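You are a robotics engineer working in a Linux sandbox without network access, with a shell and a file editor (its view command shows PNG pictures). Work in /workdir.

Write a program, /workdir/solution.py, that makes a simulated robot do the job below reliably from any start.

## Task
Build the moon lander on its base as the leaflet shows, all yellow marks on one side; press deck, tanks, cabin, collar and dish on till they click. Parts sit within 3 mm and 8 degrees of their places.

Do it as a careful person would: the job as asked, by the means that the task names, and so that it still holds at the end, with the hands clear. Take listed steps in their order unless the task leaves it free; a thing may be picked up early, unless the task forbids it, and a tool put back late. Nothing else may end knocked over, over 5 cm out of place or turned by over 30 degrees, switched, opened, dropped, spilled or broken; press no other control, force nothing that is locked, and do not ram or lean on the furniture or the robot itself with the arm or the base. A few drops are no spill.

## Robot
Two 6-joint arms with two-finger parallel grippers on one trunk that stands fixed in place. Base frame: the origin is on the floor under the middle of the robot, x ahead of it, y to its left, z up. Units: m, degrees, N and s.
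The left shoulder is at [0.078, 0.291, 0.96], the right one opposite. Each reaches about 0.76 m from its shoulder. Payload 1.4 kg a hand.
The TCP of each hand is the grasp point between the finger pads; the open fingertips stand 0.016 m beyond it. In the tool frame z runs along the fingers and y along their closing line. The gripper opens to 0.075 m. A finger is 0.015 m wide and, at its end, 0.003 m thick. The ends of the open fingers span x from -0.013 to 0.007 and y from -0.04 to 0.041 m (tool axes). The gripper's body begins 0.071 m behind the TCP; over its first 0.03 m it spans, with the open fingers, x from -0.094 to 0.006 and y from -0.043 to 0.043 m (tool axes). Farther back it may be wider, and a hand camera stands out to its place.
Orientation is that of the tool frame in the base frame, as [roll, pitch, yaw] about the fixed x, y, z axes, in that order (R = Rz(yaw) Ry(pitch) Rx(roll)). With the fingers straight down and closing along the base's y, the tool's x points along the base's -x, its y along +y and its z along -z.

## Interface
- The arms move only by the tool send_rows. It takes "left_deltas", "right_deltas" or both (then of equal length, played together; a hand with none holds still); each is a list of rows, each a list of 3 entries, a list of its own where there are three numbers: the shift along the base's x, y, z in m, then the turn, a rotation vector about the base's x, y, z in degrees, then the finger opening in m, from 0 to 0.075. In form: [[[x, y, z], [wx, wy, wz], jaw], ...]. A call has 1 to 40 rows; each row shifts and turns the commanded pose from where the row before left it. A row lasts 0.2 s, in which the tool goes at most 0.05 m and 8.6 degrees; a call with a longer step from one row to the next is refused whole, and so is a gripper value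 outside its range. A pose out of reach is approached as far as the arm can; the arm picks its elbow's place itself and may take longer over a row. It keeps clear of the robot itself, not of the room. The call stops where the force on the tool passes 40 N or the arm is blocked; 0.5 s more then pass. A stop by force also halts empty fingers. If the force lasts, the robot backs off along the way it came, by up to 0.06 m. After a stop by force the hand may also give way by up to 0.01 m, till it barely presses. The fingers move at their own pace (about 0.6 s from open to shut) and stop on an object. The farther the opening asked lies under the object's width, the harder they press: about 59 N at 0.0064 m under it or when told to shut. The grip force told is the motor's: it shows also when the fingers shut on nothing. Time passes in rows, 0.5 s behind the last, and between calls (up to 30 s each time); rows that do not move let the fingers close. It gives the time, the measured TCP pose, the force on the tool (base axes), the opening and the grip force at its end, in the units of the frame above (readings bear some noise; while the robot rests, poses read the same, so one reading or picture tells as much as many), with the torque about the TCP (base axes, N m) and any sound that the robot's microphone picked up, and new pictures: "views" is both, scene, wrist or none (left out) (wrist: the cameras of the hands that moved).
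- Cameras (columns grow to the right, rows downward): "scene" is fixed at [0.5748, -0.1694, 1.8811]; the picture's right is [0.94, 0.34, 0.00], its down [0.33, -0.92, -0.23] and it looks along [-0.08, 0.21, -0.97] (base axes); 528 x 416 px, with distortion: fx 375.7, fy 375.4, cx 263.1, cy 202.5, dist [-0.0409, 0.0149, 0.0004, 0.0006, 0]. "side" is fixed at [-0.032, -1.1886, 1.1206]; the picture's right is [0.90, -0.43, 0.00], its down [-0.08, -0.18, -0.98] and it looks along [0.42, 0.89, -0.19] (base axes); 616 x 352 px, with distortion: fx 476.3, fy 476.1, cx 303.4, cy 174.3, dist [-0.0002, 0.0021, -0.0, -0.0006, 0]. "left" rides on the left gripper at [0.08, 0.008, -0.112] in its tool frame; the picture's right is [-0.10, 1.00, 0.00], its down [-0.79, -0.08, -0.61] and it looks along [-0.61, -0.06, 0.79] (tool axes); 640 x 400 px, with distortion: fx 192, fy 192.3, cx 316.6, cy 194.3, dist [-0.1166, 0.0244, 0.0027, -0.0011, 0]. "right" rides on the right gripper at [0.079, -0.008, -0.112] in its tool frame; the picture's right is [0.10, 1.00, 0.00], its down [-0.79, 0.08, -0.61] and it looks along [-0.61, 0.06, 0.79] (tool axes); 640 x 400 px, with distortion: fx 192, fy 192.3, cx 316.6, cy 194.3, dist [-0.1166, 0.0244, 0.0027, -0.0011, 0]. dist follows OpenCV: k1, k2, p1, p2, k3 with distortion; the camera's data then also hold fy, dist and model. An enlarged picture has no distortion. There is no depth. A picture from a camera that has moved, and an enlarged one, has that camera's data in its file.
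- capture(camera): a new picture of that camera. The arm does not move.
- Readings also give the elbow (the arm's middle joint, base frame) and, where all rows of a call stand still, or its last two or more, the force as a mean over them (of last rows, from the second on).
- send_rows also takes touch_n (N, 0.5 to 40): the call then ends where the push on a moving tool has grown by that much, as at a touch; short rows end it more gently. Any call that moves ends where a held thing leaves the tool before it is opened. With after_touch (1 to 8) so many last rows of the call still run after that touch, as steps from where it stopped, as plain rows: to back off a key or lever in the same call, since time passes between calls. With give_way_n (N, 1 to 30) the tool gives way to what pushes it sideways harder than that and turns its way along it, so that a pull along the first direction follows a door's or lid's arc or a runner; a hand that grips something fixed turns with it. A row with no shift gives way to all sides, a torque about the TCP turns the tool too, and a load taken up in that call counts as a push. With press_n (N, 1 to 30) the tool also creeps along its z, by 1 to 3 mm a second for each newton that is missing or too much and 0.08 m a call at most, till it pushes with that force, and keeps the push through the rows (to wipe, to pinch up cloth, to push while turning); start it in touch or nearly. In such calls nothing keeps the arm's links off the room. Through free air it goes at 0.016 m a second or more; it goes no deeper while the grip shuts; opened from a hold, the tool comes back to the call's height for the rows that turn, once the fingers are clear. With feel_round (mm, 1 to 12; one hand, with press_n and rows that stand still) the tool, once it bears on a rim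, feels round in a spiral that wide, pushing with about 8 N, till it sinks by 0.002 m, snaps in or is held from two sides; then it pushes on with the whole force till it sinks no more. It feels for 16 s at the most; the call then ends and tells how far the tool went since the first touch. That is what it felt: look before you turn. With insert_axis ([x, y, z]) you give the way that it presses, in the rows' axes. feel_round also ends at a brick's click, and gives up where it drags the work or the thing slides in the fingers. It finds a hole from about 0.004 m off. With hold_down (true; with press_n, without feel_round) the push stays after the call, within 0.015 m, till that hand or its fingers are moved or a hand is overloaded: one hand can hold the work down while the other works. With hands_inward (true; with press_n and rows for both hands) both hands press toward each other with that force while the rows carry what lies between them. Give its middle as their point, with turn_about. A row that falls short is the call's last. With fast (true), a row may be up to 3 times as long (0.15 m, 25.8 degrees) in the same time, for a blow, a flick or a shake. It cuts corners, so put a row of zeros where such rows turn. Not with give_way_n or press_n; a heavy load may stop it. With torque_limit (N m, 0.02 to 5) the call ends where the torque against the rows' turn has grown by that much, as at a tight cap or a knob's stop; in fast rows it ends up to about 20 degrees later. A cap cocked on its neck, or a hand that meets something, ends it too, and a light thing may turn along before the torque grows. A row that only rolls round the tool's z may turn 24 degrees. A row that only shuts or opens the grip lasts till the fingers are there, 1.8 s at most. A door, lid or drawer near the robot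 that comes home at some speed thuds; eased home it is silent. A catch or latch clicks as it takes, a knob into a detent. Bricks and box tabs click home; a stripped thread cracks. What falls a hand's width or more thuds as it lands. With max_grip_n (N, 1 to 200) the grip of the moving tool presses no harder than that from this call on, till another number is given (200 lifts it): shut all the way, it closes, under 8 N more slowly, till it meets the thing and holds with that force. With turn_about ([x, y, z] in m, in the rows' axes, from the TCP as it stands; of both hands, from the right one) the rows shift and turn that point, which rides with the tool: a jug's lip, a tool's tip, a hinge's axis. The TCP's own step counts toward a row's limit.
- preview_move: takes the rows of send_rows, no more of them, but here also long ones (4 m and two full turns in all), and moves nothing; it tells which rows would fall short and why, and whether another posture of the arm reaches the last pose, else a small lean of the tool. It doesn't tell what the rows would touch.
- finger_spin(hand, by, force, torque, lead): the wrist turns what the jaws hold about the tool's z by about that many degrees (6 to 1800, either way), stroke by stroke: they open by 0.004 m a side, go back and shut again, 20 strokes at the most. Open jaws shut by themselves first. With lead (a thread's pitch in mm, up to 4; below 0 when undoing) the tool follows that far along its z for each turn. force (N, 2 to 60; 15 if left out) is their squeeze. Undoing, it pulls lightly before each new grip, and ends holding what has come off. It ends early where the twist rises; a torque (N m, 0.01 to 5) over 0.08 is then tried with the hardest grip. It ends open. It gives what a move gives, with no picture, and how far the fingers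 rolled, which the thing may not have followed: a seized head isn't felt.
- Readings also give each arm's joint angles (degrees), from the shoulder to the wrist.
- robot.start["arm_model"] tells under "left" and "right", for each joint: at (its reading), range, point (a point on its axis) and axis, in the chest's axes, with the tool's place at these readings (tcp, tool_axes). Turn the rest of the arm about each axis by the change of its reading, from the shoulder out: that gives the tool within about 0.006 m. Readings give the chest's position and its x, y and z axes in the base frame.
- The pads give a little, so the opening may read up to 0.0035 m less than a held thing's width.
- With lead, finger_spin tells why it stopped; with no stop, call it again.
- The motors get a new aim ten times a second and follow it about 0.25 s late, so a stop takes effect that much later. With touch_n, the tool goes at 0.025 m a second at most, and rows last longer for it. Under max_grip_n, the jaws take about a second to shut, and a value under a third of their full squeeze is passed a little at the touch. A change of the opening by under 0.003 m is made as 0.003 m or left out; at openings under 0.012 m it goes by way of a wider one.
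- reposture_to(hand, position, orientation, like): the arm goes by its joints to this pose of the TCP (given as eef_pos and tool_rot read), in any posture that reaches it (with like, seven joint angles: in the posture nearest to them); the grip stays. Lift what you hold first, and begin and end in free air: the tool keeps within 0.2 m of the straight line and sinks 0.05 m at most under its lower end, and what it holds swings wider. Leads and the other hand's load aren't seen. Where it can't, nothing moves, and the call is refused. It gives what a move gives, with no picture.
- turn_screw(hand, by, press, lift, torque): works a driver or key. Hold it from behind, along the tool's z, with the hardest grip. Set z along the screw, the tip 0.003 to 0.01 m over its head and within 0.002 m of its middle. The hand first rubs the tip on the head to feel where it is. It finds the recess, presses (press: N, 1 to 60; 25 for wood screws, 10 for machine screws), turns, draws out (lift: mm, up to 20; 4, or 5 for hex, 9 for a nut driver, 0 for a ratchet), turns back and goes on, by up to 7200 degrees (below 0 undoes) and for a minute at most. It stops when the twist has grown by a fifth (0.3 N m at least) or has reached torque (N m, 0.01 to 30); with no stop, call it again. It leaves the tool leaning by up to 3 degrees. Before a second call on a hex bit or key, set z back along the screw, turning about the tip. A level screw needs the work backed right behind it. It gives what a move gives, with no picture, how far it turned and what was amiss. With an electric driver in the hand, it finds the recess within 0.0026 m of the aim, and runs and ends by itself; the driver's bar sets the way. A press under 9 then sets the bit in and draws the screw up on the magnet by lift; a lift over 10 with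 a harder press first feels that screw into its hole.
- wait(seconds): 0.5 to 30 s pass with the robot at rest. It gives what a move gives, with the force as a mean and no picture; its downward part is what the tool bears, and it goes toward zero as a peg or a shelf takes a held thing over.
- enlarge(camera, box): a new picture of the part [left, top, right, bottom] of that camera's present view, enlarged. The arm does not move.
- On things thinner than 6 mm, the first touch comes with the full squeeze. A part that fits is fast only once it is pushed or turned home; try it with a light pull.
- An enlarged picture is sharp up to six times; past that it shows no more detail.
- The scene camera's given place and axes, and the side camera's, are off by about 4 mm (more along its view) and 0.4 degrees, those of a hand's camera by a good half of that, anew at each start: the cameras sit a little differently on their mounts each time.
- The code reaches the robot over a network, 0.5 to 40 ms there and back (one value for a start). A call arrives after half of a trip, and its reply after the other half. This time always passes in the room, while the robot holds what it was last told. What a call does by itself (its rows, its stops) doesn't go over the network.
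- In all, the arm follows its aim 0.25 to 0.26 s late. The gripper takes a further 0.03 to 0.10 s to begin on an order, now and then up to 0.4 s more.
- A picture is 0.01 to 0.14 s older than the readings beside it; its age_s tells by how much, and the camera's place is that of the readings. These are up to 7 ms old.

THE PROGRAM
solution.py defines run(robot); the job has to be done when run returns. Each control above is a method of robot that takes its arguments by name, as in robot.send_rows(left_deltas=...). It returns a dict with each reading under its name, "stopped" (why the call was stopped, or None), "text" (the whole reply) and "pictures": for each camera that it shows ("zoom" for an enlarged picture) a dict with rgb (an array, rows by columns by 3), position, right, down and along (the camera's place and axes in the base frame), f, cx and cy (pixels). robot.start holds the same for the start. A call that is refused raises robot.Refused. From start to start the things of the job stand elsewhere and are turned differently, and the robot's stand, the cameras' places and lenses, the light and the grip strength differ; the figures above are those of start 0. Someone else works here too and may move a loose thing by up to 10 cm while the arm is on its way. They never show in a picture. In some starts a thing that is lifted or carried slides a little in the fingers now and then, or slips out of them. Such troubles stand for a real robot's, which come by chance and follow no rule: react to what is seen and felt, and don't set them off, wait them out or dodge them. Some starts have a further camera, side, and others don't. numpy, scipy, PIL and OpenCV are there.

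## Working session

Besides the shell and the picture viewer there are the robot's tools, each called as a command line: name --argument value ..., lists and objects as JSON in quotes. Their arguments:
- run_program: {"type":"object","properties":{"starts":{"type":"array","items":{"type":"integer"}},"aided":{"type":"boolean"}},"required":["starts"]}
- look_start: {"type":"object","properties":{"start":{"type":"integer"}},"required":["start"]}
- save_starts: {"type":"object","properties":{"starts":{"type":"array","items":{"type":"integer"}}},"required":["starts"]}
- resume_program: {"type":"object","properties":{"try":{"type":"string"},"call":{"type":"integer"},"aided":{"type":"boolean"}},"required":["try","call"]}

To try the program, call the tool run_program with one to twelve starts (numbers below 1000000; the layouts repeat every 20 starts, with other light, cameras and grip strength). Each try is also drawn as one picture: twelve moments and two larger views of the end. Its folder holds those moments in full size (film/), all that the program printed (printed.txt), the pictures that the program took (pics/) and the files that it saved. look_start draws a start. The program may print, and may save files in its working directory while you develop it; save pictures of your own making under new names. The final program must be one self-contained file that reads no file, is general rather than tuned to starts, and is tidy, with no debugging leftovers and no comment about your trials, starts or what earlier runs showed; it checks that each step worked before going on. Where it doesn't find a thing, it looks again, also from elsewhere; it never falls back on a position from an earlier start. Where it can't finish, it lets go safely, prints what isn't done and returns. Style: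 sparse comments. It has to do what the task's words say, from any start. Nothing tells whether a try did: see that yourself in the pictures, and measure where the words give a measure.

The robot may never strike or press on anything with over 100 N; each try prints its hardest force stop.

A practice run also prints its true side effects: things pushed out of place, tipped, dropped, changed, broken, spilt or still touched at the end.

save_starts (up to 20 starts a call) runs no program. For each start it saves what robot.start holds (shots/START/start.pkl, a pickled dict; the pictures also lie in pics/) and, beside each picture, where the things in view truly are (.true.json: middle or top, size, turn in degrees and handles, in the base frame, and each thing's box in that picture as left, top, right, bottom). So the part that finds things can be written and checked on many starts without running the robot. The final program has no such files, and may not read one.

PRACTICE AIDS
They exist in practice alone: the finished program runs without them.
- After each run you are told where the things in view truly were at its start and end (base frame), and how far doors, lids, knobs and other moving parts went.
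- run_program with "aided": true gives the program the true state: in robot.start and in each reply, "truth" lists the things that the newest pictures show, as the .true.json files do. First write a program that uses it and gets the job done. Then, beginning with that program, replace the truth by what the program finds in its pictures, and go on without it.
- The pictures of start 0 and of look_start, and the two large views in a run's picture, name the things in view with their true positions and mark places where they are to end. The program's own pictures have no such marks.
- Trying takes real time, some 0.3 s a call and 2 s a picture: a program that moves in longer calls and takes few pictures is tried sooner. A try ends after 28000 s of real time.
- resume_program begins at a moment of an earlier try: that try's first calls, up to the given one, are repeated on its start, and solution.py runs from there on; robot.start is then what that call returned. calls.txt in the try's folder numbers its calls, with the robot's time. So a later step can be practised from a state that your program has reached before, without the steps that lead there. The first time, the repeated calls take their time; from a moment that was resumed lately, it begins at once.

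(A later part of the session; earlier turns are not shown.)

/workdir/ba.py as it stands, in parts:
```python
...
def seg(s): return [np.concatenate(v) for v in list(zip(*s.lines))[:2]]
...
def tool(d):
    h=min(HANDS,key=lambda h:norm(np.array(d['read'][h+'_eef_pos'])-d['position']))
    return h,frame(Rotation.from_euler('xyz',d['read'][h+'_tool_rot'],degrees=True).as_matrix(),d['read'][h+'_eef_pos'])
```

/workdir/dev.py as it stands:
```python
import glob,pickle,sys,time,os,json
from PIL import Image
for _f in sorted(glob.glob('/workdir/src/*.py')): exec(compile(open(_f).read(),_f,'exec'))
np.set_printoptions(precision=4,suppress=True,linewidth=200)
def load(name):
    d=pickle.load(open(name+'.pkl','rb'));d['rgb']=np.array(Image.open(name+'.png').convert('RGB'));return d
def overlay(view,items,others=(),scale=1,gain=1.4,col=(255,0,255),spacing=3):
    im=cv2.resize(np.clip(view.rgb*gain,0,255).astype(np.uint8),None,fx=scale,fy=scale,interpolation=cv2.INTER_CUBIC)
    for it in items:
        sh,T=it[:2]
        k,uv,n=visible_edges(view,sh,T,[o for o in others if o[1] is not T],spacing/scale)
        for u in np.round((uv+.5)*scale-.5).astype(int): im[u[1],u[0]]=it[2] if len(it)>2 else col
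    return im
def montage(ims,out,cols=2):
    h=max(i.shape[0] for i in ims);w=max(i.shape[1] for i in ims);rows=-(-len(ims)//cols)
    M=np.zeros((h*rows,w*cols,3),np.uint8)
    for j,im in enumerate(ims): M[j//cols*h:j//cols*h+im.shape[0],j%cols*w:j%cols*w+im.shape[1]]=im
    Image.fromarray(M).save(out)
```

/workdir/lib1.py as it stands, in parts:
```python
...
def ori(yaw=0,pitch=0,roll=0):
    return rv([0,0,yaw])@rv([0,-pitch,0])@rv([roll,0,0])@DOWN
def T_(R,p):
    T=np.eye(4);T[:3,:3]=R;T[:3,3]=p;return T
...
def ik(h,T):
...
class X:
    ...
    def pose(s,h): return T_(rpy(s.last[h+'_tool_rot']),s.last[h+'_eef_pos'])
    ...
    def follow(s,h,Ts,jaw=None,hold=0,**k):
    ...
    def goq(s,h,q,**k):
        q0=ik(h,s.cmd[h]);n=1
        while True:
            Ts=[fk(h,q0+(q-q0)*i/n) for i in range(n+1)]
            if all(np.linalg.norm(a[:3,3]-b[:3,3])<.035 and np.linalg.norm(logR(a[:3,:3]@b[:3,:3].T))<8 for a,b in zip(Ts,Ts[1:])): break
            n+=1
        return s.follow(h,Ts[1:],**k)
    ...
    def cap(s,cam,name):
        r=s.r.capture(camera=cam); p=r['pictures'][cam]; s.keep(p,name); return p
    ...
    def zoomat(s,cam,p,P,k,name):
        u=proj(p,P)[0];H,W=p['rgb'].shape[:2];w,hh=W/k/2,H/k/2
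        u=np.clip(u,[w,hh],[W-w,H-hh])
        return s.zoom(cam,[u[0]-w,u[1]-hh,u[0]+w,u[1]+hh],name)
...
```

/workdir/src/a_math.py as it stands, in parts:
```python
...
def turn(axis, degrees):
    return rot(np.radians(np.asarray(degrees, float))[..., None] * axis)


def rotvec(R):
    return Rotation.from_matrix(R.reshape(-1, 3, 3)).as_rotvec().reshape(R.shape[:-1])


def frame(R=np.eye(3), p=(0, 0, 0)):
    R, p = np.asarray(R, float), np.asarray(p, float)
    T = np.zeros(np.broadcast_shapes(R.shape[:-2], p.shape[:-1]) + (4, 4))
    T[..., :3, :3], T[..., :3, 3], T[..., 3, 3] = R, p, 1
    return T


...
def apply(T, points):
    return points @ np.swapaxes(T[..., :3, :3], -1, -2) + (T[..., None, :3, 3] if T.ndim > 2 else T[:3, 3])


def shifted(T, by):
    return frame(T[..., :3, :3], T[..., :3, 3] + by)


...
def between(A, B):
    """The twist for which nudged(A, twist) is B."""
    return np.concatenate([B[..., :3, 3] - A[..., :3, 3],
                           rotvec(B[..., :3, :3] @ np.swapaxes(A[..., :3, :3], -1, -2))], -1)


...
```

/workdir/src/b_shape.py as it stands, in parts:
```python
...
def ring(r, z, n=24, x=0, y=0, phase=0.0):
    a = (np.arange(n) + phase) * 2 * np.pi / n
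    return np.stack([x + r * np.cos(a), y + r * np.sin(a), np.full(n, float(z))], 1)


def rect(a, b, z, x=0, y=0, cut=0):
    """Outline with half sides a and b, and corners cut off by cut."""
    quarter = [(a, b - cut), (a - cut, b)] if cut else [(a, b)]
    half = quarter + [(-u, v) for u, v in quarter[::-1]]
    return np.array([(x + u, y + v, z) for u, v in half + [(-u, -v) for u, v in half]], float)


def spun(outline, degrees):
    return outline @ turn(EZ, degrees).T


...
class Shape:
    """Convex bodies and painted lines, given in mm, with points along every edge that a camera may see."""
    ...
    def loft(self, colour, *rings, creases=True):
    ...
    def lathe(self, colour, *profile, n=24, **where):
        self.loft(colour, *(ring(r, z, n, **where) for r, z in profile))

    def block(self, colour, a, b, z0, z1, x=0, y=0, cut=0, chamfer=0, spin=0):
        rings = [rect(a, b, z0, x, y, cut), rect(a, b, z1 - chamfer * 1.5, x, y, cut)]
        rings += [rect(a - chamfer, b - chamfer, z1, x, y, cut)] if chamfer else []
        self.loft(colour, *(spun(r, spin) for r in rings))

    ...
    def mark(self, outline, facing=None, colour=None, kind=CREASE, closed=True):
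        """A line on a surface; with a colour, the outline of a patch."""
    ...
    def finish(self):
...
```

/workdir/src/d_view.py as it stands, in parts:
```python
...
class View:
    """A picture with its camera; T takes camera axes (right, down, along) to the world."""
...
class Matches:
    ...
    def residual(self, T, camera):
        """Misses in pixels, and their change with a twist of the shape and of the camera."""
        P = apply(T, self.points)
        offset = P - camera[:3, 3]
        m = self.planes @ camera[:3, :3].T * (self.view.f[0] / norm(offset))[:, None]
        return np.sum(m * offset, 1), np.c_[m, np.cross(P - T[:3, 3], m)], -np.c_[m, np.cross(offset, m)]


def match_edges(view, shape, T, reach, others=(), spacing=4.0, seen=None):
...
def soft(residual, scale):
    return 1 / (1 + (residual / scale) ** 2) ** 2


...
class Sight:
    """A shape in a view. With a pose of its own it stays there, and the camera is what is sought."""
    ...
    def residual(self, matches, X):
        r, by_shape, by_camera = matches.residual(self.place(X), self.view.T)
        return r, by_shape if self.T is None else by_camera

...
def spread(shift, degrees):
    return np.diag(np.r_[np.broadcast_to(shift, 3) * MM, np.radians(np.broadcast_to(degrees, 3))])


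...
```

View /workdir/v/m.png

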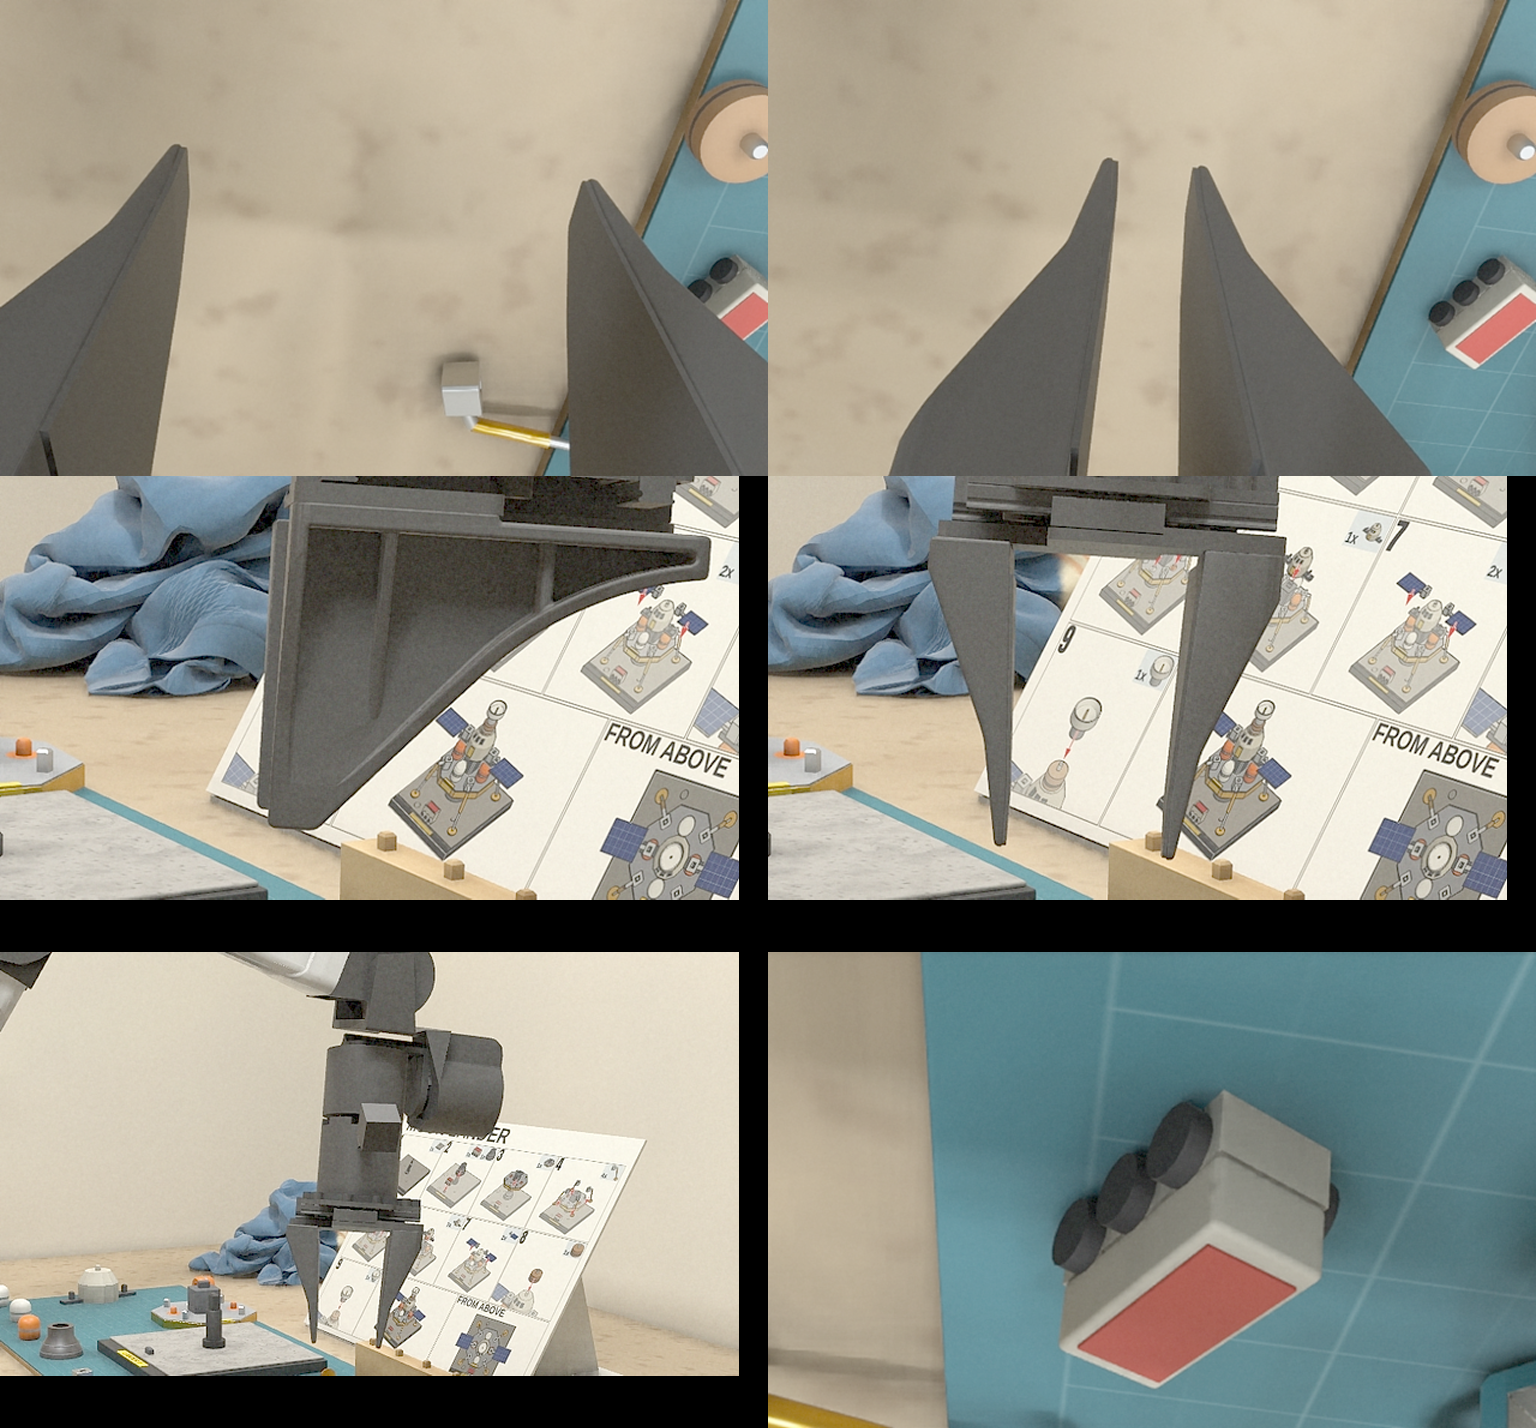

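```bash
cd /workdir; cat > am.py <<'EOF'
from dev import *
cams,objs,P,meta=pickle.load(open('ba1.pkl','rb'))
R0=np.array([[0,0,1.],[0,1,0],[-1,0,0]])
def chain(s,q):
    Rz=turn(EZ,s*q[0]);a=q[1];b=a+q[2]-90;t=b+q[3]
    p1=np.array([0.06,-s*0.3,0.9601]);p2=p1+Rz@[.02,0,0];p3=p2+Rz@turn(EY,a)@[0,0,.264];p4=p3+Rz@turn(EY,b)@[.245,0,.06]
    R4=Rz@turn(EY,t);W=p4+R4@[.074,0,0];R5=R4@turn(EZ,-s*(q[4]-90));R=R5@turn(EX,s*q[5])@R0
    ax=np.array([s*EZ,Rz@EY,Rz@EY,Rz@EY,-s*R4@EZ,s*R5@EX]);pt=np.array([p1,p2,p3,p4,W,W])
    return frame(R,W+R@[.044,0,.1662]),ax,pt
rows=[]
for n,(s,h,read,given,off,cmd) in meta.items():
    sg=-1 if h=='left' else 1
    q=np.delete(read[h+'_joint angles'],2);T,ax,pt=chain(sg,q)
    G=shifted(given,-off);X=shifted(cams[n],-off);e=between(G,X);c=G[:3,3]
    Jq=np.c_[np.cross(ax,c-pt),ax].T
    com=[(pt[1]+pt[2])/2,(pt[2]+pt[3])/2,pt[3]*.3+pt[4]*.7,apply(T,np.array([-.044,0,-.15])),apply(T,np.array([-.04,0,-.08]))];m=[1.2,1.0,.45,.4,.7];first=[1,2,3,4,5]
    tau=np.array([sum(mm*ax[j]@np.cross(cc-pt[j],[0,0,-9.81]) for cc,mm,f in zip(com,m,first) if f>=j) for j in range(6)])
    import lib1
    qc=lib1.ik(h,cmd)
    rows.append(dict(n=n,s=s,h=h,q=q,e=e,Jq=Jq,tau=tau,T=T,c=c,lag=qc-q))
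for key in [(0,'left'),(0,'right'),(19,'left'),(19,'right')]:
    rr=[r for r in rows if (r['s'],r['h'])==key and not r['n'].startswith('cabin1_19')]
    for mode in ('off','sag','sag+lag','sag+sign'):
        A=[];b=[]
        for r in rr:
            Rt=r['T'][:3,:3];Z=np.zeros((3,3))
            cols=[r['Jq']*np.radians(2.0),np.r_[np.eye(3),Z]*.006,np.r_[Rt,Z]*.002,np.r_[Z,Rt]*np.radians(.3),np.r_[np.cross(EZ,r['c']-[.5,0,0]),EZ][:,None]*np.radians(.5)]
            if mode!='off': cols.append((r['Jq']*r['tau'])[:,1:]*np.radians([.2,.3,1,1,2]))
            if mode=='sag+lag': cols.append(r['Jq']*np.tanh(r['lag']/.3)*np.radians(.3))
            if mode=='sag+sign': cols.append(r['Jq']*np.tanh(r['tau']/.1)*np.radians(.3))
            W=np.r_[[1/.0005]*3,[1/np.radians(.15)]*3]
            A.append(np.hstack(cols)*W[:,None]);b.append(r['e']*W)
        A=np.array(A);b=np.array(b);n=A.shape[2];loo=[]
        for i in range(len(A)):
            k=np.arange(len(A))!=i;Ak=A[k].reshape(-1,n);x=np.linalg.solve(Ak.T@Ak+np.eye(n),Ak.T@b[k].ravel());loo.append((b[i]-A[i]@x)/W)
        Ak=A.reshape(-1,n);x=np.linalg.solve(Ak.T@Ak+np.eye(n),Ak.T@b.ravel());res=(b-A@x)/W
        f=lambda r:np.round(np.sqrt((np.array(r)**2).mean(0))*np.r_[[1e3]*3,[57.3]*3],2)
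        print(key,len(rr),mode,'fit',f(res),'loo',f(loo),'|x|',round(x@x,1))
        if mode!='off': print('    ',np.round(x[:6]*2,1),np.round(x[6:9]*6,1),np.round(x[9:12]*2,1),np.round(x[16:21]*[.2,.3,1,1,2],2),np.round(x[21:]*.3,2))
print(np.array([r['tau'] for r in rows])[::5])
EOF
python am.py
```

```text
(0, 'left') 14 off fit [0.73 2.24 0.97 0.2  0.23 0.26] loo [1.18 2.98 1.1  0.24 0.26 0.28] |x| 13.1
(0, 'left') 14 sag fit [0.79 2.02 0.77 0.17 0.22 0.26] loo [1.36 2.83 0.97 0.24 0.28 0.29] |x| 18.9
     [-0.2 -1.7  0.   3.6 -0.2  0.4] [10.5  5.4 -9.9] [-0.2 -0.7 -4.9] [ 0.11 -0.04  0.29  0.15 -0.08] []
(0, 'left') 14 sag+lag fit [0.76 1.19 0.48 0.18 0.15 0.2 ] loo [1.27 1.89 0.8  0.24 0.2  0.25] |x| 18.1
     [-0.  -1.2  0.4  4.  -0.2  0.4] [ 9.2  6.1 -8.2] [ 0.7 -0.4 -3.5] [ 0.1  -0.23 -0.02  0.15  0.06] [-0.39  0.    0.15 -0.07 -0.15 -0.05]
(0, 'left') 14 sag+sign fit [0.8  1.98 0.75 0.18 0.22 0.26] loo [1.37 2.87 0.97 0.26 0.29 0.29] |x| 20.7
     [-0.2 -1.7 -0.1  3.8 -0.3  0.3] [ 10.5   5.3 -10.2] [-0.3 -0.6 -4.9] [ 0.11 -0.03  0.46  0.61 -0.08] [ 0.   -0.04 -0.   -0.23 -0.1  -0.02]
(0, 'right') 15 off fit [0.43 1.27 0.92 0.26 0.18 0.17] loo [0.63 1.59 1.09 0.3  0.2  0.18] |x| 11.9
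(0, 'right') 15 sag fit [0.33 1.22 0.85 0.24 0.1  0.17] loo [0.48 1.59 1.12 0.3  0.13 0.18] |x| 16.2
     [ 0.3 -1.6  0.5  2.6  1.5 -2.7] [ 9.4 11.  -5.1] [ 0.4 -2.4 -1.9] [ 0.1  -0.13  0.61 -1.12  0.  ] []
(0, 'right') 15 sag+lag fit [0.43 0.57 0.7  0.2  0.09 0.05] loo [0.69 0.82 1.18 0.28 0.11 0.06] |x| 16.9
     [ 0.3 -1.2  0.5  2.5  1.5 -2.8] [ 9.1 11.3 -2.7] [ 0.4 -2.3 -1.6] [ 0.11 -0.15  0.38 -1.36 -0.  ] [-0.21 -0.1   0.02 -0.04 -0.24 -0.05]
(0, 'right') 15 sag+sign fit [0.33 1.19 0.82 0.24 0.11 0.17] loo [0.47 1.57 1.09 0.3  0.14 0.19] |x| 17.4
     [ 0.4 -1.6  0.4  2.8  1.6 -2.7] [ 9.4 10.7 -5. ] [ 0.4 -2.2 -1.8] [ 0.1  -0.11  0.87 -0.69  0.02] [ 0.   -0.04  0.01 -0.37 -0.13  0.  ]
(19, 'left') 8 off fit [3.04 2.69 2.68 0.4  0.49 0.62] loo [5.84 5.16 4.45 0.68 0.7  0.76] |x| 28.1
(19, 'left') 8 sag fit [2.57 2.24 2.44 0.41 0.57 0.46] loo [5.82 4.71 4.35 0.7  0.82 0.73] |x| 34.7
     [ 0.9 -2.9 -0.1 -2.2  0.5  1.5] [ 0.4  2.2 -6.7] [-1.  -2.3 -2.7] [ 0.09  0.29  0.29 -3.66 -0.5 ] []
(19, 'left') 8 sag+lag fit [2.32 1.94 2.32 0.37 0.61 0.42] loo [5.72 4.46 4.77 0.8  0.91 0.74] |x| 51.9
     [ 1.  -3.2 -0.1 -2.6  0.5  1.7] [ 0.9  2.1 -6.2] [-1.8 -1.9 -1.3] [ 0.05  0.35  0.98 -4.97 -0.28] [-0.31  0.4  -0.12 -0.44  0.46 -0.22]
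(19, 'left') 8 sag+sign fit [2.57 2.12 2.4  0.41 0.54 0.39] loo [5.95 4.73 4.36 0.76 0.86 0.73] |x| 61.6
     [ 1.  -2.9 -0.  -2.   0.5  1.5] [ 0.4  2.3 -6.9] [-1.1 -2.4 -2.5] [ 0.09  0.26  0.04 -5.78 -0.58] [ 0.   -0.06 -0.    0.23  0.78 -0.13]
(19, 'right') 9 off fit [0.43 1.03 0.73 0.14 0.21 0.15] loo [0.87 1.54 0.92 0.19 0.28 0.17] |x| 11.1
(19, 'right') 9 sag fit [0.46 0.99 0.66 0.13 0.12 0.15] loo [0.94 1.52 0.96 0.2  0.21 0.17] |x| 14.7
     [-1.2  0.2  0.2  1.3 -2.2  0.8] [ 7.  -0.1  5.2] [ 5.1 -0.9  2.4] [0.   0.02 0.51 1.35 0.02] []
(19, 'right') 9 sag+lag fit [0.38 0.48 0.53 0.12 0.13 0.07] loo [0.85 0.9  0.96 0.21 0.26 0.11] |x| 12.0
     [-1.2 -0.4  0.3  1.3 -2.2  0.8] [7.6 0.2 3.4] [ 4.  -1.3  1.7] [0.03 0.04 0.52 1.23 0.01] [-0.22 -0.06 -0.02  0.01 -0.02  0.05]
(19, 'right') 9 sag+sign fit [0.52 0.99 0.62 0.12 0.08 0.15] loo [1.02 1.55 0.96 0.21 0.18 0.18] |x| 14.5
     [-1.2  0.3  0.2  1.1 -2.2  0.8] [ 7.  -0.1  6.2] [ 5.1 -1.   2.7] [-0.01  0.02  0.43  0.54  0.02] [0.   0.01 0.   0.13 0.2  0.  ]
[[ 0.      9.0369  4.7865 -0.034  -0.0183 -0.0002]
 [ 0.     12.053   5.453   0.3804 -0.0653 -0.0005]
 [ 0.     12.0724  5.6089  0.5574 -0.2762 -0.0005]
 [ 0.      6.4118  4.4382  0.9105 -0.1195 -0.0001]
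 [ 0.     11.8296  5.0584  0.0077  0.0258 -0.0005]
 [ 0.      6.9178  4.8614  0.2655 -0.1046 -0.0004]
 [ 0.      3.0097  3.209   0.8227  0.3734  0.0016]
 [ 0.      8.0748  4.4093  0.0047 -0.0154  0.0001]
 [ 0.      9.4174  5.0582  0.1757  0.1254  0.0004]
 [ 0.     10.0357  5.4502  0.9688  0.0286  0.0001]]
```

```bash
cd /workdir; cat > src/c_models.py <<'EOF'


# ---------------------------------------------------------------- the kit, in mm
# A part's origin is the mouth of its socket, z points up and its yellow mark faces -x.

def line(*points):
    return np.array(points, float)


def mat_shape():
    s = Shape(3.0)
    s.block("mat", 160, 400, -2, 0)
    s.block("wood", 160, 400, -9, -2)
    for y in range(-380, 381, 20):
        y += (-0.15, 0.16, -0.31, 0, 0.31)[y // 20 % 5]
        s.mark(line((-140, y, 0), (140, y, 0)), EZ, kind=Shape.RIDGE, closed=False)
    for x in range(-140, 141, 20):
        s.mark(line((x, -380, 0), (x, 380, 0)), EZ, kind=Shape.RIDGE, closed=False)
    return s.finish()


def base_shape():
    s = Shape(1.5)
    s.block("dark", 97.4, 94.8, 0, 12.5, x=-6.4)
    s.block("moon", 89.5, 91.8, 12.5, 15.3, x=-0.7)
    s.lathe("dark", (13, 15.3), (13, 23.6))
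    s.lathe("dark", (8.95, 23.6), (8.95, 55.9), (8, 57.8))
    s.block("dark", 4, 6, 57.8, 73.7, chamfer=1.1)
    s.block("dark", 3, 6, 15.3, 21.4, x=-77, chamfer=0.9)
    s.mark(rect(5.1, 35.2, 12.6, -97.1), EZ, "yellow")
    return s.finish()


def rack_shape():
    s = Shape(1.5)
    s.block("wood", 9.9, 89.9, 0, 53.8)
    for y in (-72, -24, 24, 72):
        s.block("wood", 2.8, 2.8, 53.8, 60, y=y, chamfer=0.7)
    return s.finish()


def bell_shape():
    s = Shape()
    s.lathe("dark", (25.1, 0), (24.7, 5.3))
    s.lathe("dark", (23.5, 5.3), (22, 11))
    s.lathe("dark", (20.8, 11), (15.1, 24))
    s.lathe("dark", (15.1, 24), (15.1, 33.7))
    s.mark(ring(9.45, 33.7), EZ)
    return s.finish()


def tank_shape(colour):
    s = Shape()
    s.lathe(colour, (10.9, 0), (12.75, 2.5), (13.08, 3.3), (13.08, 20.5), (12.57, 22), (10.74, 25), (7.77, 27), (3, 28))
    s.mark(ring(13.08, 10.8))
    s.mark(ring(13.08, 13.9))
    s.mark(ring(4.3, 0), -EZ)
    return s.finish()


def collar_shape():
    s = Shape()
    s.lathe("copper", (14.1, 0), (14.1, 13.15))
    s.lathe("chrome", (3, 13.15), (3, 19.9), (2.04, 21.2), n=16)
    s.mark(ring(14.1, 3.86))
    s.mark(ring(14.1, 5.82))
    return s.finish()


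def dish_shape():
    s = Shape()
    s.lathe("chrome", (10, 0), (10, 12))
    s.lathe("white", (10, 12), (18.5, 15.6), (19.1, 25.1))
    s.mark(ring(17.5, 25.1), EZ)
    return s.finish()


def rover_shape():
    s = Shape()
    s.block("white", 17, 8, 0, 17.7)
    for x, side in itertools.product((-11, 0, 11), (-1, 1)):
        s.rod("dark", 4.5, (x, side * 8, 4.66), (x, side * 11.05, 4.66), 16)
    s.mark(rect(14.1, 6.6, 18.35), EZ, "red")
    return s.finish()


KNEE, ANKLE = np.array([19.15, 0, 4.75]), np.array([38.05, 0, -50])


def leg_shape():
    s = Shape()
    s.block("chrome", 7.85, 7.85, 0, 13.75, cut=1.37)
    s.mark(rect(3.5, 3.5, 13.75), EZ)
    s.mark(rect(3.5, 3.5, 0), -EZ)
    middle = KNEE + 0.52 * (ANKLE - KNEE)
    s.rod("chrome", 2.2, (7, 0, 6.5), KNEE)
    s.rod("gold", 2.96, KNEE, middle)
    s.rod("chrome", 2.03, middle, ANKLE)
    s.lathe("gold", (7.95, -54), (10, -51.1), (10, -50.3), x=ANKLE[0])
    return s.finish()


def wing_shape():
    s = Shape()
    s.block("chrome", 7.9, 8.9, 0, 13.75, cut=1.46)
    s.mark(rect(3.4, 3.4, 13.75), EZ)
    s.block("chrome", 5.1, 2.86, 0, 2.7, x=13)
    s.block("blue", 31, 21.95, 0, 2, x=49.1)
    for x in np.linspace(18.1, 80.1, 7)[1:-1]:
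        s.mark(line((x, -21.95, 2), (x, 21.95, 2)), EZ, kind=Shape.RIDGE, closed=False)
    for y in (-11, 0, 11):
        s.mark(line((18.1, y, 2), (80.1, y, 2)), EZ, kind=Shape.RIDGE, closed=False)
    return s.finish()


def deck_shape():
    s = Shape()
    corner = 1 / np.cos(np.pi / 8)
    s.lathe("gold", (61.8 * corner, 0), (61.8 * corner, 10.2), n=8, phase=0.5)
    s.lathe("grey", (61.3 * corner, 10.2), (61.3 * corner, 12.1), n=8, phase=0.5)
    s.block("dark", 16.9, 16.9, 12.1, 41.75, cut=3)
    s.block("dark", 4, 7, 41.75, 51, chamfer=1.2)
    for k, colour in enumerate(("white", "orange") * 2):
        x, y, _ = turn(EZ, 90 * k) @ [40, 0, 0]
        s.lathe(colour, (4, 12.1), (4, 18.7), (2.77, 19.9), n=16, x=x, y=y)
        s.mark(ring(8.9, 12.2, 24, x, y), EZ, colour)
        s.block("chrome", 3.03, 3.03, 12.1, 21.7, x=52, chamfer=0.9, spin=45 + 90 * k)
    s.mark(rect(2.9, 15.9, 12.2, -58), EZ, "yellow")
    return s.finish()


def cabin_shape():
    s = Shape()
    corner = 1 / np.cos(np.pi / 12)
    s.lathe("cream", (27.1 * corner, 0), (27.1 * corner, 23.9), (17.07 * corner, 40), n=12, phase=0.5)
    s.lathe("cream", (4.1, 40), (4.1, 45.3), (2.8, 46.85), n=16)
    s.block("dark", 6.9, 56, 0, 4.76)
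    for y in (-41.05, 41.05):
        s.block("dark", 3, 3, 4.76, 16, y=y, chamfer=0.9)
    window = line((-24.9, -4, 27.7), (-24.9, 4, 27.7), (-20.2, 4, 35.3), (-20.2, -4, 35.3))
    for a in (-30, 0, 30):
        s.mark(spun(window, a), spun(line(-0.85, 0, 0.53), a), "dark")
    s.mark(line((-27.3, -6, 2.2), (-27.3, 6, 2.2), (-27.3, 6, 20.3), (-27.3, -6, 20.3)), -EX, "yellow")
    return s.finish()
EOF
cat > fcal.py <<'EOF'
from ba import *
import ba
def m_fing(p,jaw):
    s=Shape();j=jaw*500
    L=[(16,p['b0'],p['t0']),(p['z1'],p['b1'],p['t1']),(-36,p['b2'],p['t2']),(-50,-94,p['t3'])]
    for g in (-1,1):
        R=[rect((6.7-b)/2,t/2,z,(6.7+b)/2,g*(j+t/2)) for z,b,t in L]
        for a,b in zip(R[1:],R[:-1]): s.loft('dark',a,b,creases=False)
    return s
P=dict(b0=-4.7,t0=2.7,z1=-9,b1=-28,t1=7,b2=-58,t2=14.5,t3=18.5)
views=[];objs={};PP={}
for j in (0.075,0.05,0.025,0.014):
    for suf in ('','_w'):
        d=load(f'runs/005_start0/own{j}{suf}');h,T=tool(d);v=View(d);w=d['read'][h+'_grip_width']
        views.append((v,w));M=inv(T)@v.given
print(M,[w for v,w in views])
from scipy.optimize import least_squares
X=M
keys=list(P)
for reach in (14,10,6,4,3,2,2):
    H=np.eye(len(keys)+3)*.5;g=np.zeros(len(keys)+3);tot=0;n=0
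    for v,w in views:
        v.T=X;sh=m_fing(P,w).finish();m=match_edges(v,sh,np.eye(4),reach if not v.dist.any() else max(2,reach/4),(),3)
        r,Jo,Jc=m.residual(np.eye(4),X);ww=m.weight*soft(r,.6*reach);a,b,kk,part=sh.dev;D=[]
        for x in keys:
            a2,b2=seg(m_fing({**P,x:P[x]+1e-3},w));D.append((a2[kk]+(b2-a2)[kk]*part[:,None]-sh.points)/1e-3)
        J=np.c_[np.einsum('dnc,nc->nd',np.array(D)[:,m.index],Jo[:,:3]),Jc[:,:3]*1e-3]
        H+=(J.T*ww)@J;g+=(J.T*ww)@r;tot+=(ww*r*r).sum();n+=ww.sum()
    d=-np.linalg.solve(H,g)
    for x,dx in zip(keys,d): P[x]+=dx
    X=shifted(X,d[-3:]*1e-3)
    print(reach,np.sqrt(tot/n),n,{k:round(v,2) for k,v in P.items()},(X-M)[:3,3]*1e3)
ims=[]
for v,w in views[::2]:
    v.T=X;ims.append(overlay(v,[(m_fing(P,w).finish(),np.eye(4))],gain=2,col=(255,255,0)))
montage(ims,'v/m.png',2)
EOF
python fcal.py; python -c "
import pickle
print(pickle.load(open('/workdir/ba1.pkl','rb'))[2])" | sed 's/\([0-9]\.[0-9][0-9]\)[0-9]*/\1/g'
```

```text
[[ 0.0941 -0.788  -0.6084  0.0788]
 [ 0.9956  0.0747  0.0573 -0.0086]
 [ 0.0003 -0.6111  0.7915 -0.1128]
 [ 0.      0.      0.      1.    ]] [0.0751, 0.0751, 0.05, 0.05, 0.0251, 0.0251, 0.014, 0.014]
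14 4.300308189535942 1023.528485629944 {'b0': np.float64(1.38), 't0': np.float64(2.53), 'z1': np.float64(-7.66), 'b1': np.float64(-26.91), 't1': np.float64(5.96), 'b2': np.float64(-55.29), 't2': np.float64(15.83), 't3': np.float64(20.39)} [-0.2058 -0.8698 -0.7112]
10 2.6951453175781364 1141.2672768918562 {'b0': np.float64(-0.38), 't0': np.float64(2.69), 'z1': np.float64(-6.33), 'b1': np.float64(-23.34), 't1': np.float64(5.61), 'b2': np.float64(-50.58), 't2': np.float64(16.62), 't3': np.float64(22.07)} [ 0.063  -1.4279 -0.8869]
6 1.5433819795963266 1114.821576600526 {'b0': np.float64(-2.71), 't0': np.float64(2.89), 'z1': np.float64(-5.99), 'b1': np.float64(-22.35), 't1': np.float64(5.87), 'b2': np.float64(-42.37), 't2': np.float64(17.22), 't3': np.float64(23.13)} [ 0.5733 -1.7448 -1.0815]
4 0.9819676604297952 1157.398816434551 {'b0': np.float64(-3.92), 't0': np.float64(3.0), 'z1': np.float64(-6.27), 'b1': np.float64(-22.35), 't1': np.float64(6.15), 'b2': np.float64(-39.94), 't2': np.float64(17.54), 't3': np.float64(23.56)} [ 0.8663 -1.8985 -1.1977]
3 0.7320074457985705 1135.0136475998734 {'b0': np.float64(-4.48), 't0': np.float64(3.03), 'z1': np.float64(-6.77), 'b1': np.float64(-22.61), 't1': np.float64(6.35), 'b2': np.float64(-38.87), 't2': np.float64(17.68), 't3': np.float64(23.74)} [ 0.9919 -1.9765 -1.2964]
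2 0.5310912674464898 1022.0163539879142 {'b0': np.float64(-4.67), 't0': np.float64(3.02), 'z1': np.float64(-7.39), 'b1': np.float64(-23.02), 't1': np.float64(6.55), 'b2': np.float64(-38.26), 't2': np.float64(17.77), 't3': np.float64(23.8)} [ 1.0537 -2.0135 -1.3328]
2 0.5026036640562792 1069.1296634667879 {'b0': np.float64(-4.8), 't0': np.float64(3.0), 'z1': np.float64(-8.09), 'b1': np.float64(-23.46), 't1': np.float64(6.77), 'b2': np.float64(-37.7), 't2': np.float64(17.83), 't3': np.float64(23.82)} [ 1.0909 -2.0334 -1.3447]
{'mat': {'t': 1.97}, 'base': {'a': 97.36, 'b': 94.81, 'h': 12.47, 'x': -6.40, 'ga': 89.46, 'gb': 91.78, 'gh': 15.33, 'gx': -0.67, 'fr': 12.93, 'fh': 23.62, 'r': 8.93, 'z1': 55.91, 'r2': 8.05, 'z2': 57.77, 'ka': 3.97, 'kb': 5.99, 'z3': 71.63, 'ka2': 4.01, 'kb2': 6.01, 'z4': 73.74, 'ra': 3.02, 'rb': 6.00, 'rx': -77.04, 'rz': 21.29, 'ra2': 3.08, 'rb2': 6.05, 'rz2': 21.43, 'la': 5.08, 'lb': 35.26, 'lx': -97.12}, 'rack': {'a': 9.89, 'b': 89.89, 'h': 53.76, 'r': 2.78, 'z1': 59.75, 'r2': 2.37, 'z2': 60.10, 'd': 48.02}, 'bell': {'r0': 25.08, 'r1': 24.67, 'z1': 5.31, 'r2': 23.51, 'r3': 21.14, 'z3': 13.11, 'r4': 21.10, 'r5': 13.47, 'z5': 23.91, 'r6': 15.13, 'h': 33.70, 'ri': 9.45}, 'tank': {'r0': 10.94, 'r1': 12.75, 'r': 13.07, 'z2': 3.32, 'z3': 20.55, 'r4': 12.57, 'r5': 10.74, 'r6': 7.77, 'r7': 2.95, 'b0': 10.81, 'b1': 13.91, 'ri': 4.25}, 'collar': {'r': 14.13, 'h': 13.15, 'pr': 3.00, 'z1': 19.88, 'pr2': 2.03, 'z2': 21.23, 'b0': 3.86, 'b1': 5.81}, 'dish': {'r0': 10.00, 'z0': 11.93, 'r1': 18.48, 'z1': 15.58, 'r': 19.12, 'h': 25.10, 'ri': 17.49}, 'rover': {'a': 17.01, 'b': 8.03, 'h': 17.51, 'wx': 11.01, 'wr': 4.50, 'wz': 4.65, 'wy': 11.05, 'la': 14.10, 'lb': 6.60, 'lz': 18.35}, 'leg': {'a': 7.88, 'b': 7.80, 'h': 13.74, 'cut': 1.37, 'ri': 3.52, 'kx': 19.14, 'kz':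 4.74, 'fx': 38.05, 'fz': -50.02, 'r0': 2.19, 'az': 6.48, 'm': 52.47, 'r1': 2.96, 'r2': 2.02, 'fr0': 7.95, 'z0': -53.96, 'fr': 10.03, 'z1': -51.12, 'z2': -51.17}, 'wing': {'a': 7.90, 'b': 8.88, 'h': 13.74, 'cut': 1.45, 'ri': 3.36, 'x0': 18.12, 'x1': 80.09, 'lb': 2.85, 'lz0': -0.10, 'lz': 2.68, 'w': 21.94, 'z0': -0.01, 'z1': 1.96}, 'deck': {'r': 61.77, 'h0': 10.20, 'r1': 61.48, 'h': 12.12, 'a': 16.88, 'b': 16.95, 'ch': 41.75, 'cut': 3.03, 'ka': 3.95, 'kb': 6.98, 'z3': 49.39, 'ka2': 2.80, 'kb2': 5.72, 'z4': 50.94, 'tx': 40.01, 'pr': 3.97, 'pz': 18.70, 'pr2': 2.77, 'pz2': 19.92, 'rr': 8.91, 'sr': 3.02, 'sx': 52.04, 'sz': 20.16, 'sr2': 3.14, 'sz2': 21.72, 'la': 2.89, 'lb': 15.92, 'lx': -58.02}, 'cabin': {'r': 27.10, 'z1': 23.94, 'r2': 17.06, 'h': 40.02, 'pr': 4.10, 'pz': 45.30, 'pr2': 2.79, 'pz2': 46.85, 'ab': 6.91, 'aa': 55.96, 'az0': -0.29, 'az': 4.76, 'sr': 2.97, 'sx': 41.04, 'sz': 14.71, 'sr2': 2.11, 'sz2': 16.04, 'wb': 3.99, 'w0': 27.66, 'w1': 35.33, 'hb': 5.98, 'h0': 2.19, 'h1': 20.32}}
```

View /workdir/v/m.png

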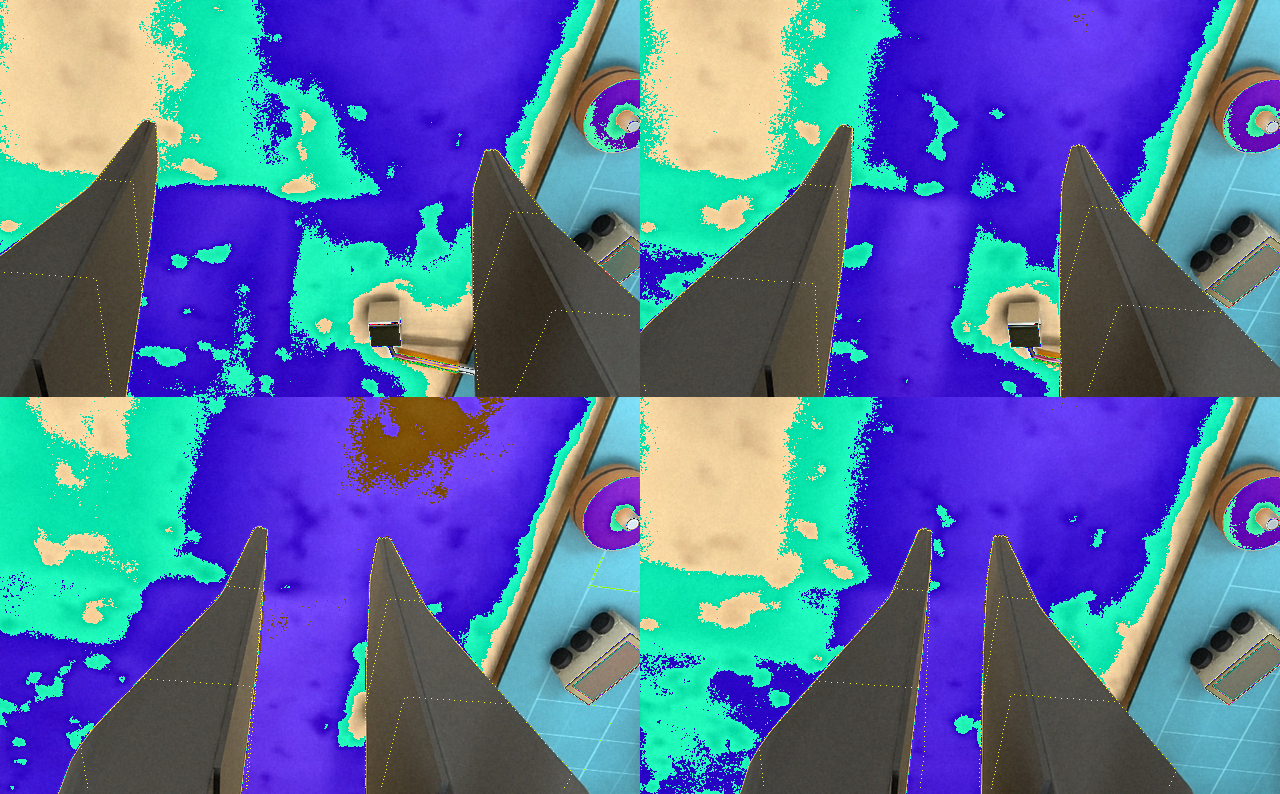

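```bash
cd /workdir; sed -i 's/np.clip(view.rgb\*gain,0,255)/np.clip(view.rgb*float(gain),0,255)/' dev.py; cat > fcal2.py <<'EOF'
from dev import *
def m_fing(jaw):
    s=Shape();j=jaw*500
    L=[(16,-4.8,3.0),(-8.5,-23.7,6.9),(-36,-37.7,17.8),(-50,-94,23.8)]
    for g in (-1,1):
        R=[rect((6.7-b)/2,t/2,z,(6.7+b)/2,g*(j+t/2)) for z,b,t in L]
        for a,b in zip(R[1:],R[:-1]): s.loft('dark',a,b,creases=False)
    return s.finish()
sh=m_fing(.075)
for h in HANDS:
  D=[];G=[]
  for s in range(20):
    d=pickle.load(open(f'shots/{s}/start.pkl','rb'));v=View(d['pictures'][h])
    T=frame(Rotation.from_euler('xyz',d[h+'_tool_rot'],degrees=True).as_matrix(),d[h+'_eef_pos']);M=inv(T)@v.given
    f=fit([Sight(v,sh,[],np.eye(4),2)],M,spread(2.5,.3)[:,:3]);D.append(np.r_[(f.T-M)[:3,3]*1e3,f.score]);G.append(np.r_[M[:3,3]*1e3,np.degrees(rotvec(M[:3,:3])),v.f,v.c])
  D=np.array(D);G=np.array(G);print(h,D.mean(0),D.std(0));print(G.mean(0),G.std(0));print((G[:,:3]+D[:,:3]).std(0))
print(d.keys());print(d['text'][-1500:])
EOF
python fcal2.py
```

```text
left [ 0.6968 -0.0649  0.1959  0.4154] [1.8795 1.2216 2.3029 0.0265]
[  79.2957    8.0308 -111.631   -28.4365  -31.3316   91.767   192.      192.3     316.1     193.8   ] [0.34   0.1583 0.1715 0.052  0.0633 0.0625 0.     0.     0.     0.    ]
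[1.799  1.2109 2.2628]
right [1.9232 0.3966 1.6209 0.4292] [1.5894 1.3886 2.5143 0.0301]
[  78.854    -8.3043 -112.6127  -30.5562  -27.6777   81.0885  192.      192.3     316.1     193.8   ] [0.1276 0.1039 0.15   0.0479 0.0662 0.0641 0.     0.     0.     0.    ]
[1.5457 1.3617 2.524 ]
dict_keys(['stopped', 'text', 'time_s', 'left_eef_pos', 'left_tool_rot', 'left_contact_force', 'left_torque', 'left_grip_width', 'left_finger_force', 'left_joint angles', 'left_elbow', 'right_eef_pos', 'right_tool_rot', 'right_contact_force', 'right_torque', 'right_grip_width', 'right_finger_force', 'right_joint angles', 'right_elbow', 'chest position', 'chest axes', 'pictures', 'arm_model'])
time_s: 0.0
left_eef_pos: [0.2721, 0.0205, 0.9695]
left_tool_rot: [-179.8, 0.6, 179.4]
left_contact_force: [1.1, -0.3, -0.2]
left_torque: [0.02, -0.02, 0.02]
left_grip_width: 0.075
left_finger_force: 0.1
left_joint angles: [47.7, 23.5, 0.0, 78.5, 77.5, 90.3, 47.0]
left_elbow: [0.1439, 0.207, 1.2021]
right_eef_pos: [0.3513, -0.2744, 0.9676]
right_tool_rot: [179.3, 0.1, -180.0]
right_contact_force: [0.4, 0.6, 0.1]
right_torque: [-0.03, 0.01, 0.01]
right_grip_width: 0.075
right_finger_force: 0.0
right_joint angles: [4.0, 13.9, 0.0, 91.7, 74.2, 89.3, 4.0]
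right_elbow: [0.1431, -0.294, 1.216]
chest position: [-0.0002, -0.0001, 0.9601]
chest axes: [[1.0, 0.0, 0.0], [0.0, 1.0, 0.0], [0.0, 0.0, 1.0]]
```

```bash
cd /workdir; cat > e5.py <<'EOF'
import sys; sys.path.insert(0,'/workdir')
from lib1 import *
out=open('out.txt','w')
def P_(*a): print(*a,file=out,flush=True)
def short(x,h,tag):
    r=x.last;P_(tag,'t',r['time_s'],'pos',np.round(np.array(r[h+'_eef_pos'])*1e3,1),'rot',r[h+'_tool_rot'],'F',r.get(h+'_mean force',r[h+'_contact_force']),'lag',np.round(ik(h,x.cmd[h])-x.q(h),2),r['stopped'])
def extra(r): return [l for l in r['text'].split('\n') if not l.startswith(('left_','right_','chest','time_s'))]
def run(robot):
    x=X(robot);h='left'
    x.goq('right',np.array([-40,0,90,80,90,0.]))
    q0=ik(h,T_(ori(-25,28),[0.53,0.12,0.88]));P_(q0)
    x.goq(h,q0,hold=6)
    for j in (0,3,4,5,1):
        for n,d in enumerate([3,1.5,1,.5,0,-.5,-1,-1.5,-2,-2.5,-2,-1.5,-1,-.5,0,.5,1]):
            q=q0.copy();q[j]+=d*(.6 if j==0 else 1);x.goq(h,q,hold=4);x.cap(h,f'j{j}_{n:02d}')
    x.goq(h,ik(h,T_(ori(-25,28),[0.55,0.165,0.82])),hold=4,jaw=0.0);short(x,h,'above')
    for rep in range(2):
        r=x.line(h,T_(ori(-25,28),[0.55,0.165,0.76]),step=0.004,touch_n=4);short(x,h,'touch');P_(extra(r))
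        P_(robot.preview_move(left_deltas=[[[0,0,0],[0,0,0],0.0]])['text'])
        x.cmd[h]=x.pose(h)
        x.follow(h,[],hold=4);short(x,h,'rest');x.cap(h,f'p{rep}_0')
        if rep==0:
            for i in range(10):
                T=x.cmd[h].copy();T[2,3]-=.006;x.line(h,T,hold=3);short(x,h,'plain');P_(x.last[h+'_torque'])
                if x.last['stopped']: break
        else:
            for f in (5,15,28):
                r=x.follow(h,[],hold=25,press_n=f,insert_axis=[0,0,-1]);short(x,h,f'press{f}');P_(extra(r),x.last[h+'_torque']);x.cap(h,f'p{rep}_{f}')
                x.follow(h,[],hold=3);short(x,h,'after')
        x.cap(h,f'p{rep}_e')
        x.line(h,T_(ori(-25,28),[0.55,0.165,0.82]),hold=4);short(x,h,'up')
        t=time.time()
        try:
            x.last=robot.reposture_to(hand=h,position=[0.55,0.165,0.82],orientation=Rot.from_matrix(ori(-25,28)).as_euler('xyz',degrees=True).tolist());x.cmd[h]=T_(ori(-25,28),[0.55,0.165,0.82]);short(x,h,'repost');P_(extra(x.last))
            x.follow(h,[],hold=4);short(x,h,'rest')
        except robot.Refused as e: P_('refused',e)
    x.goq(h,ik(h,T_(ori(-45,45),[0.42,0.03,0.93])),hold=2,jaw=0.03)
    x.goq('right',ik('right',T_(ori(60,60),[0.40,-0.10,0.90])),hold=2,jaw=0.03)
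    for k in range(9):
        T=T_(ori(60,60),[0.40+0.002*k,-0.07+0.01*k,0.90]);c=x.cmd['right']
        P_(k,robot.preview_move(right_deltas=[[(T[:3,3]-c[:3,3]).tolist(),[0,0,0],0.03]])['text'])
        r=x.line('right',T,hold=3);short(x,'right','near');P_(extra(r))
        if r['stopped']: break
    x.cap('left','near_l');x.cap('right','near_r');sd=x.cap('side','sd');x.zoomat('side',sd,[.42,0,.95],3,'near_s')
    pickle.dump(x.log,open('log.pkl','wb'))
EOF
cp e5.py solution.py
```

```text
(no output)
```

run_program --starts '[0]' --aided true

```text
start 0: the program ran to its end; ended at 227 s after 232 calls; force stops 0; side effects: none; picture: runs/007_start0/film.png
truly, at the start (base frame, m): engine bell middle [0.404, 0.196, 0.766], turned -93.0 degrees; landing leg middle [0.406, -0.183, 0.758], turned 109.0 degrees; landing leg middle [0.596, -0.08, 0.758], turned 4.0 degrees; landing leg middle [0.573, -0.314, 0.754], turned 19.0 degrees; landing leg middle [0.573, -0.2, 0.758], turned -42.0 degrees; solar wing middle [0.502, -0.077, 0.756], turned -11.0 degrees; solar wing middle [0.391, 0.036, 0.756], turned -84.0 degrees; moon rover middle [0.508, -0.267, 0.758], turned -28.0 degrees; descent deck middle [0.62, 0.285, 0.774], turned -4.0 degrees; orange lander tank middle [0.702, 0.469, 0.753], turned -83.0 degrees; orange lander tank middle [0.393, 0.283, 0.763], turned 44.0 degrees; white lander tank middle [0.408, 0.472, 0.763], turned 117.0 degrees; white lander tank middle [0.409, 0.375, 0.763], turned 52.0 degrees; crew cabin middle [0.541, 0.458, 0.772], turned -169.0 degrees; docking collar middle [0.444, -0.288, 0.759], turned 121.0 degrees; dish antenna middle [0.503, -0.203, 0.761], turned 28.0 degrees
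truly, at the end (base frame, m): engine bell middle [0.404, 0.196, 0.766], turned -93.0 degrees; landing leg middle [0.407, -0.183, 0.758], turned 109.0 degrees; landing leg middle [0.596, -0.08, 0.758], turned 4.0 degrees; landing leg middle [0.573, -0.314, 0.754], turned 19.0 degrees; landing leg middle [0.573, -0.2, 0.758], turned -42.0 degrees; solar wing middle [0.503, -0.077, 0.756], turned -11.0 degrees; solar wing middle [0.391, 0.036, 0.756], turned -84.0 degrees; moon rover middle [0.508, -0.267, 0.758], turned -28.0 degrees; descent deck middle [0.62, 0.285, 0.774], turned -4.0 degrees; orange lander tank middle [0.702, 0.469, 0.753], turned -83.0 degrees; orange lander tank middle [0.393, 0.283, 0.763], turned 44.0 degrees; white lander tank middle [0.408, 0.472, 0.763], turned 117.0 degrees; white lander tank middle [0.409, 0.375, 0.763], turned 52.0 degrees; crew cabin middle [0.541, 0.458, 0.772], turned -169.0 degrees; docking collar middle [0.444, -0.288, 0.759], turned 121.0 degrees; dish antenna middle [0.503, -0.203, 0.761], turned 28.0 degrees
STOP stopped in row 16 (left hand): the force on the tool changed by as much as was asked; the commanded pose now lies on the row's line, as far along as the tool got
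STOP stopped in row 15 (left hand): the force on the tool changed by as much as was asked; the commanded pose now lies on the row's line, as far along as the tool got
```

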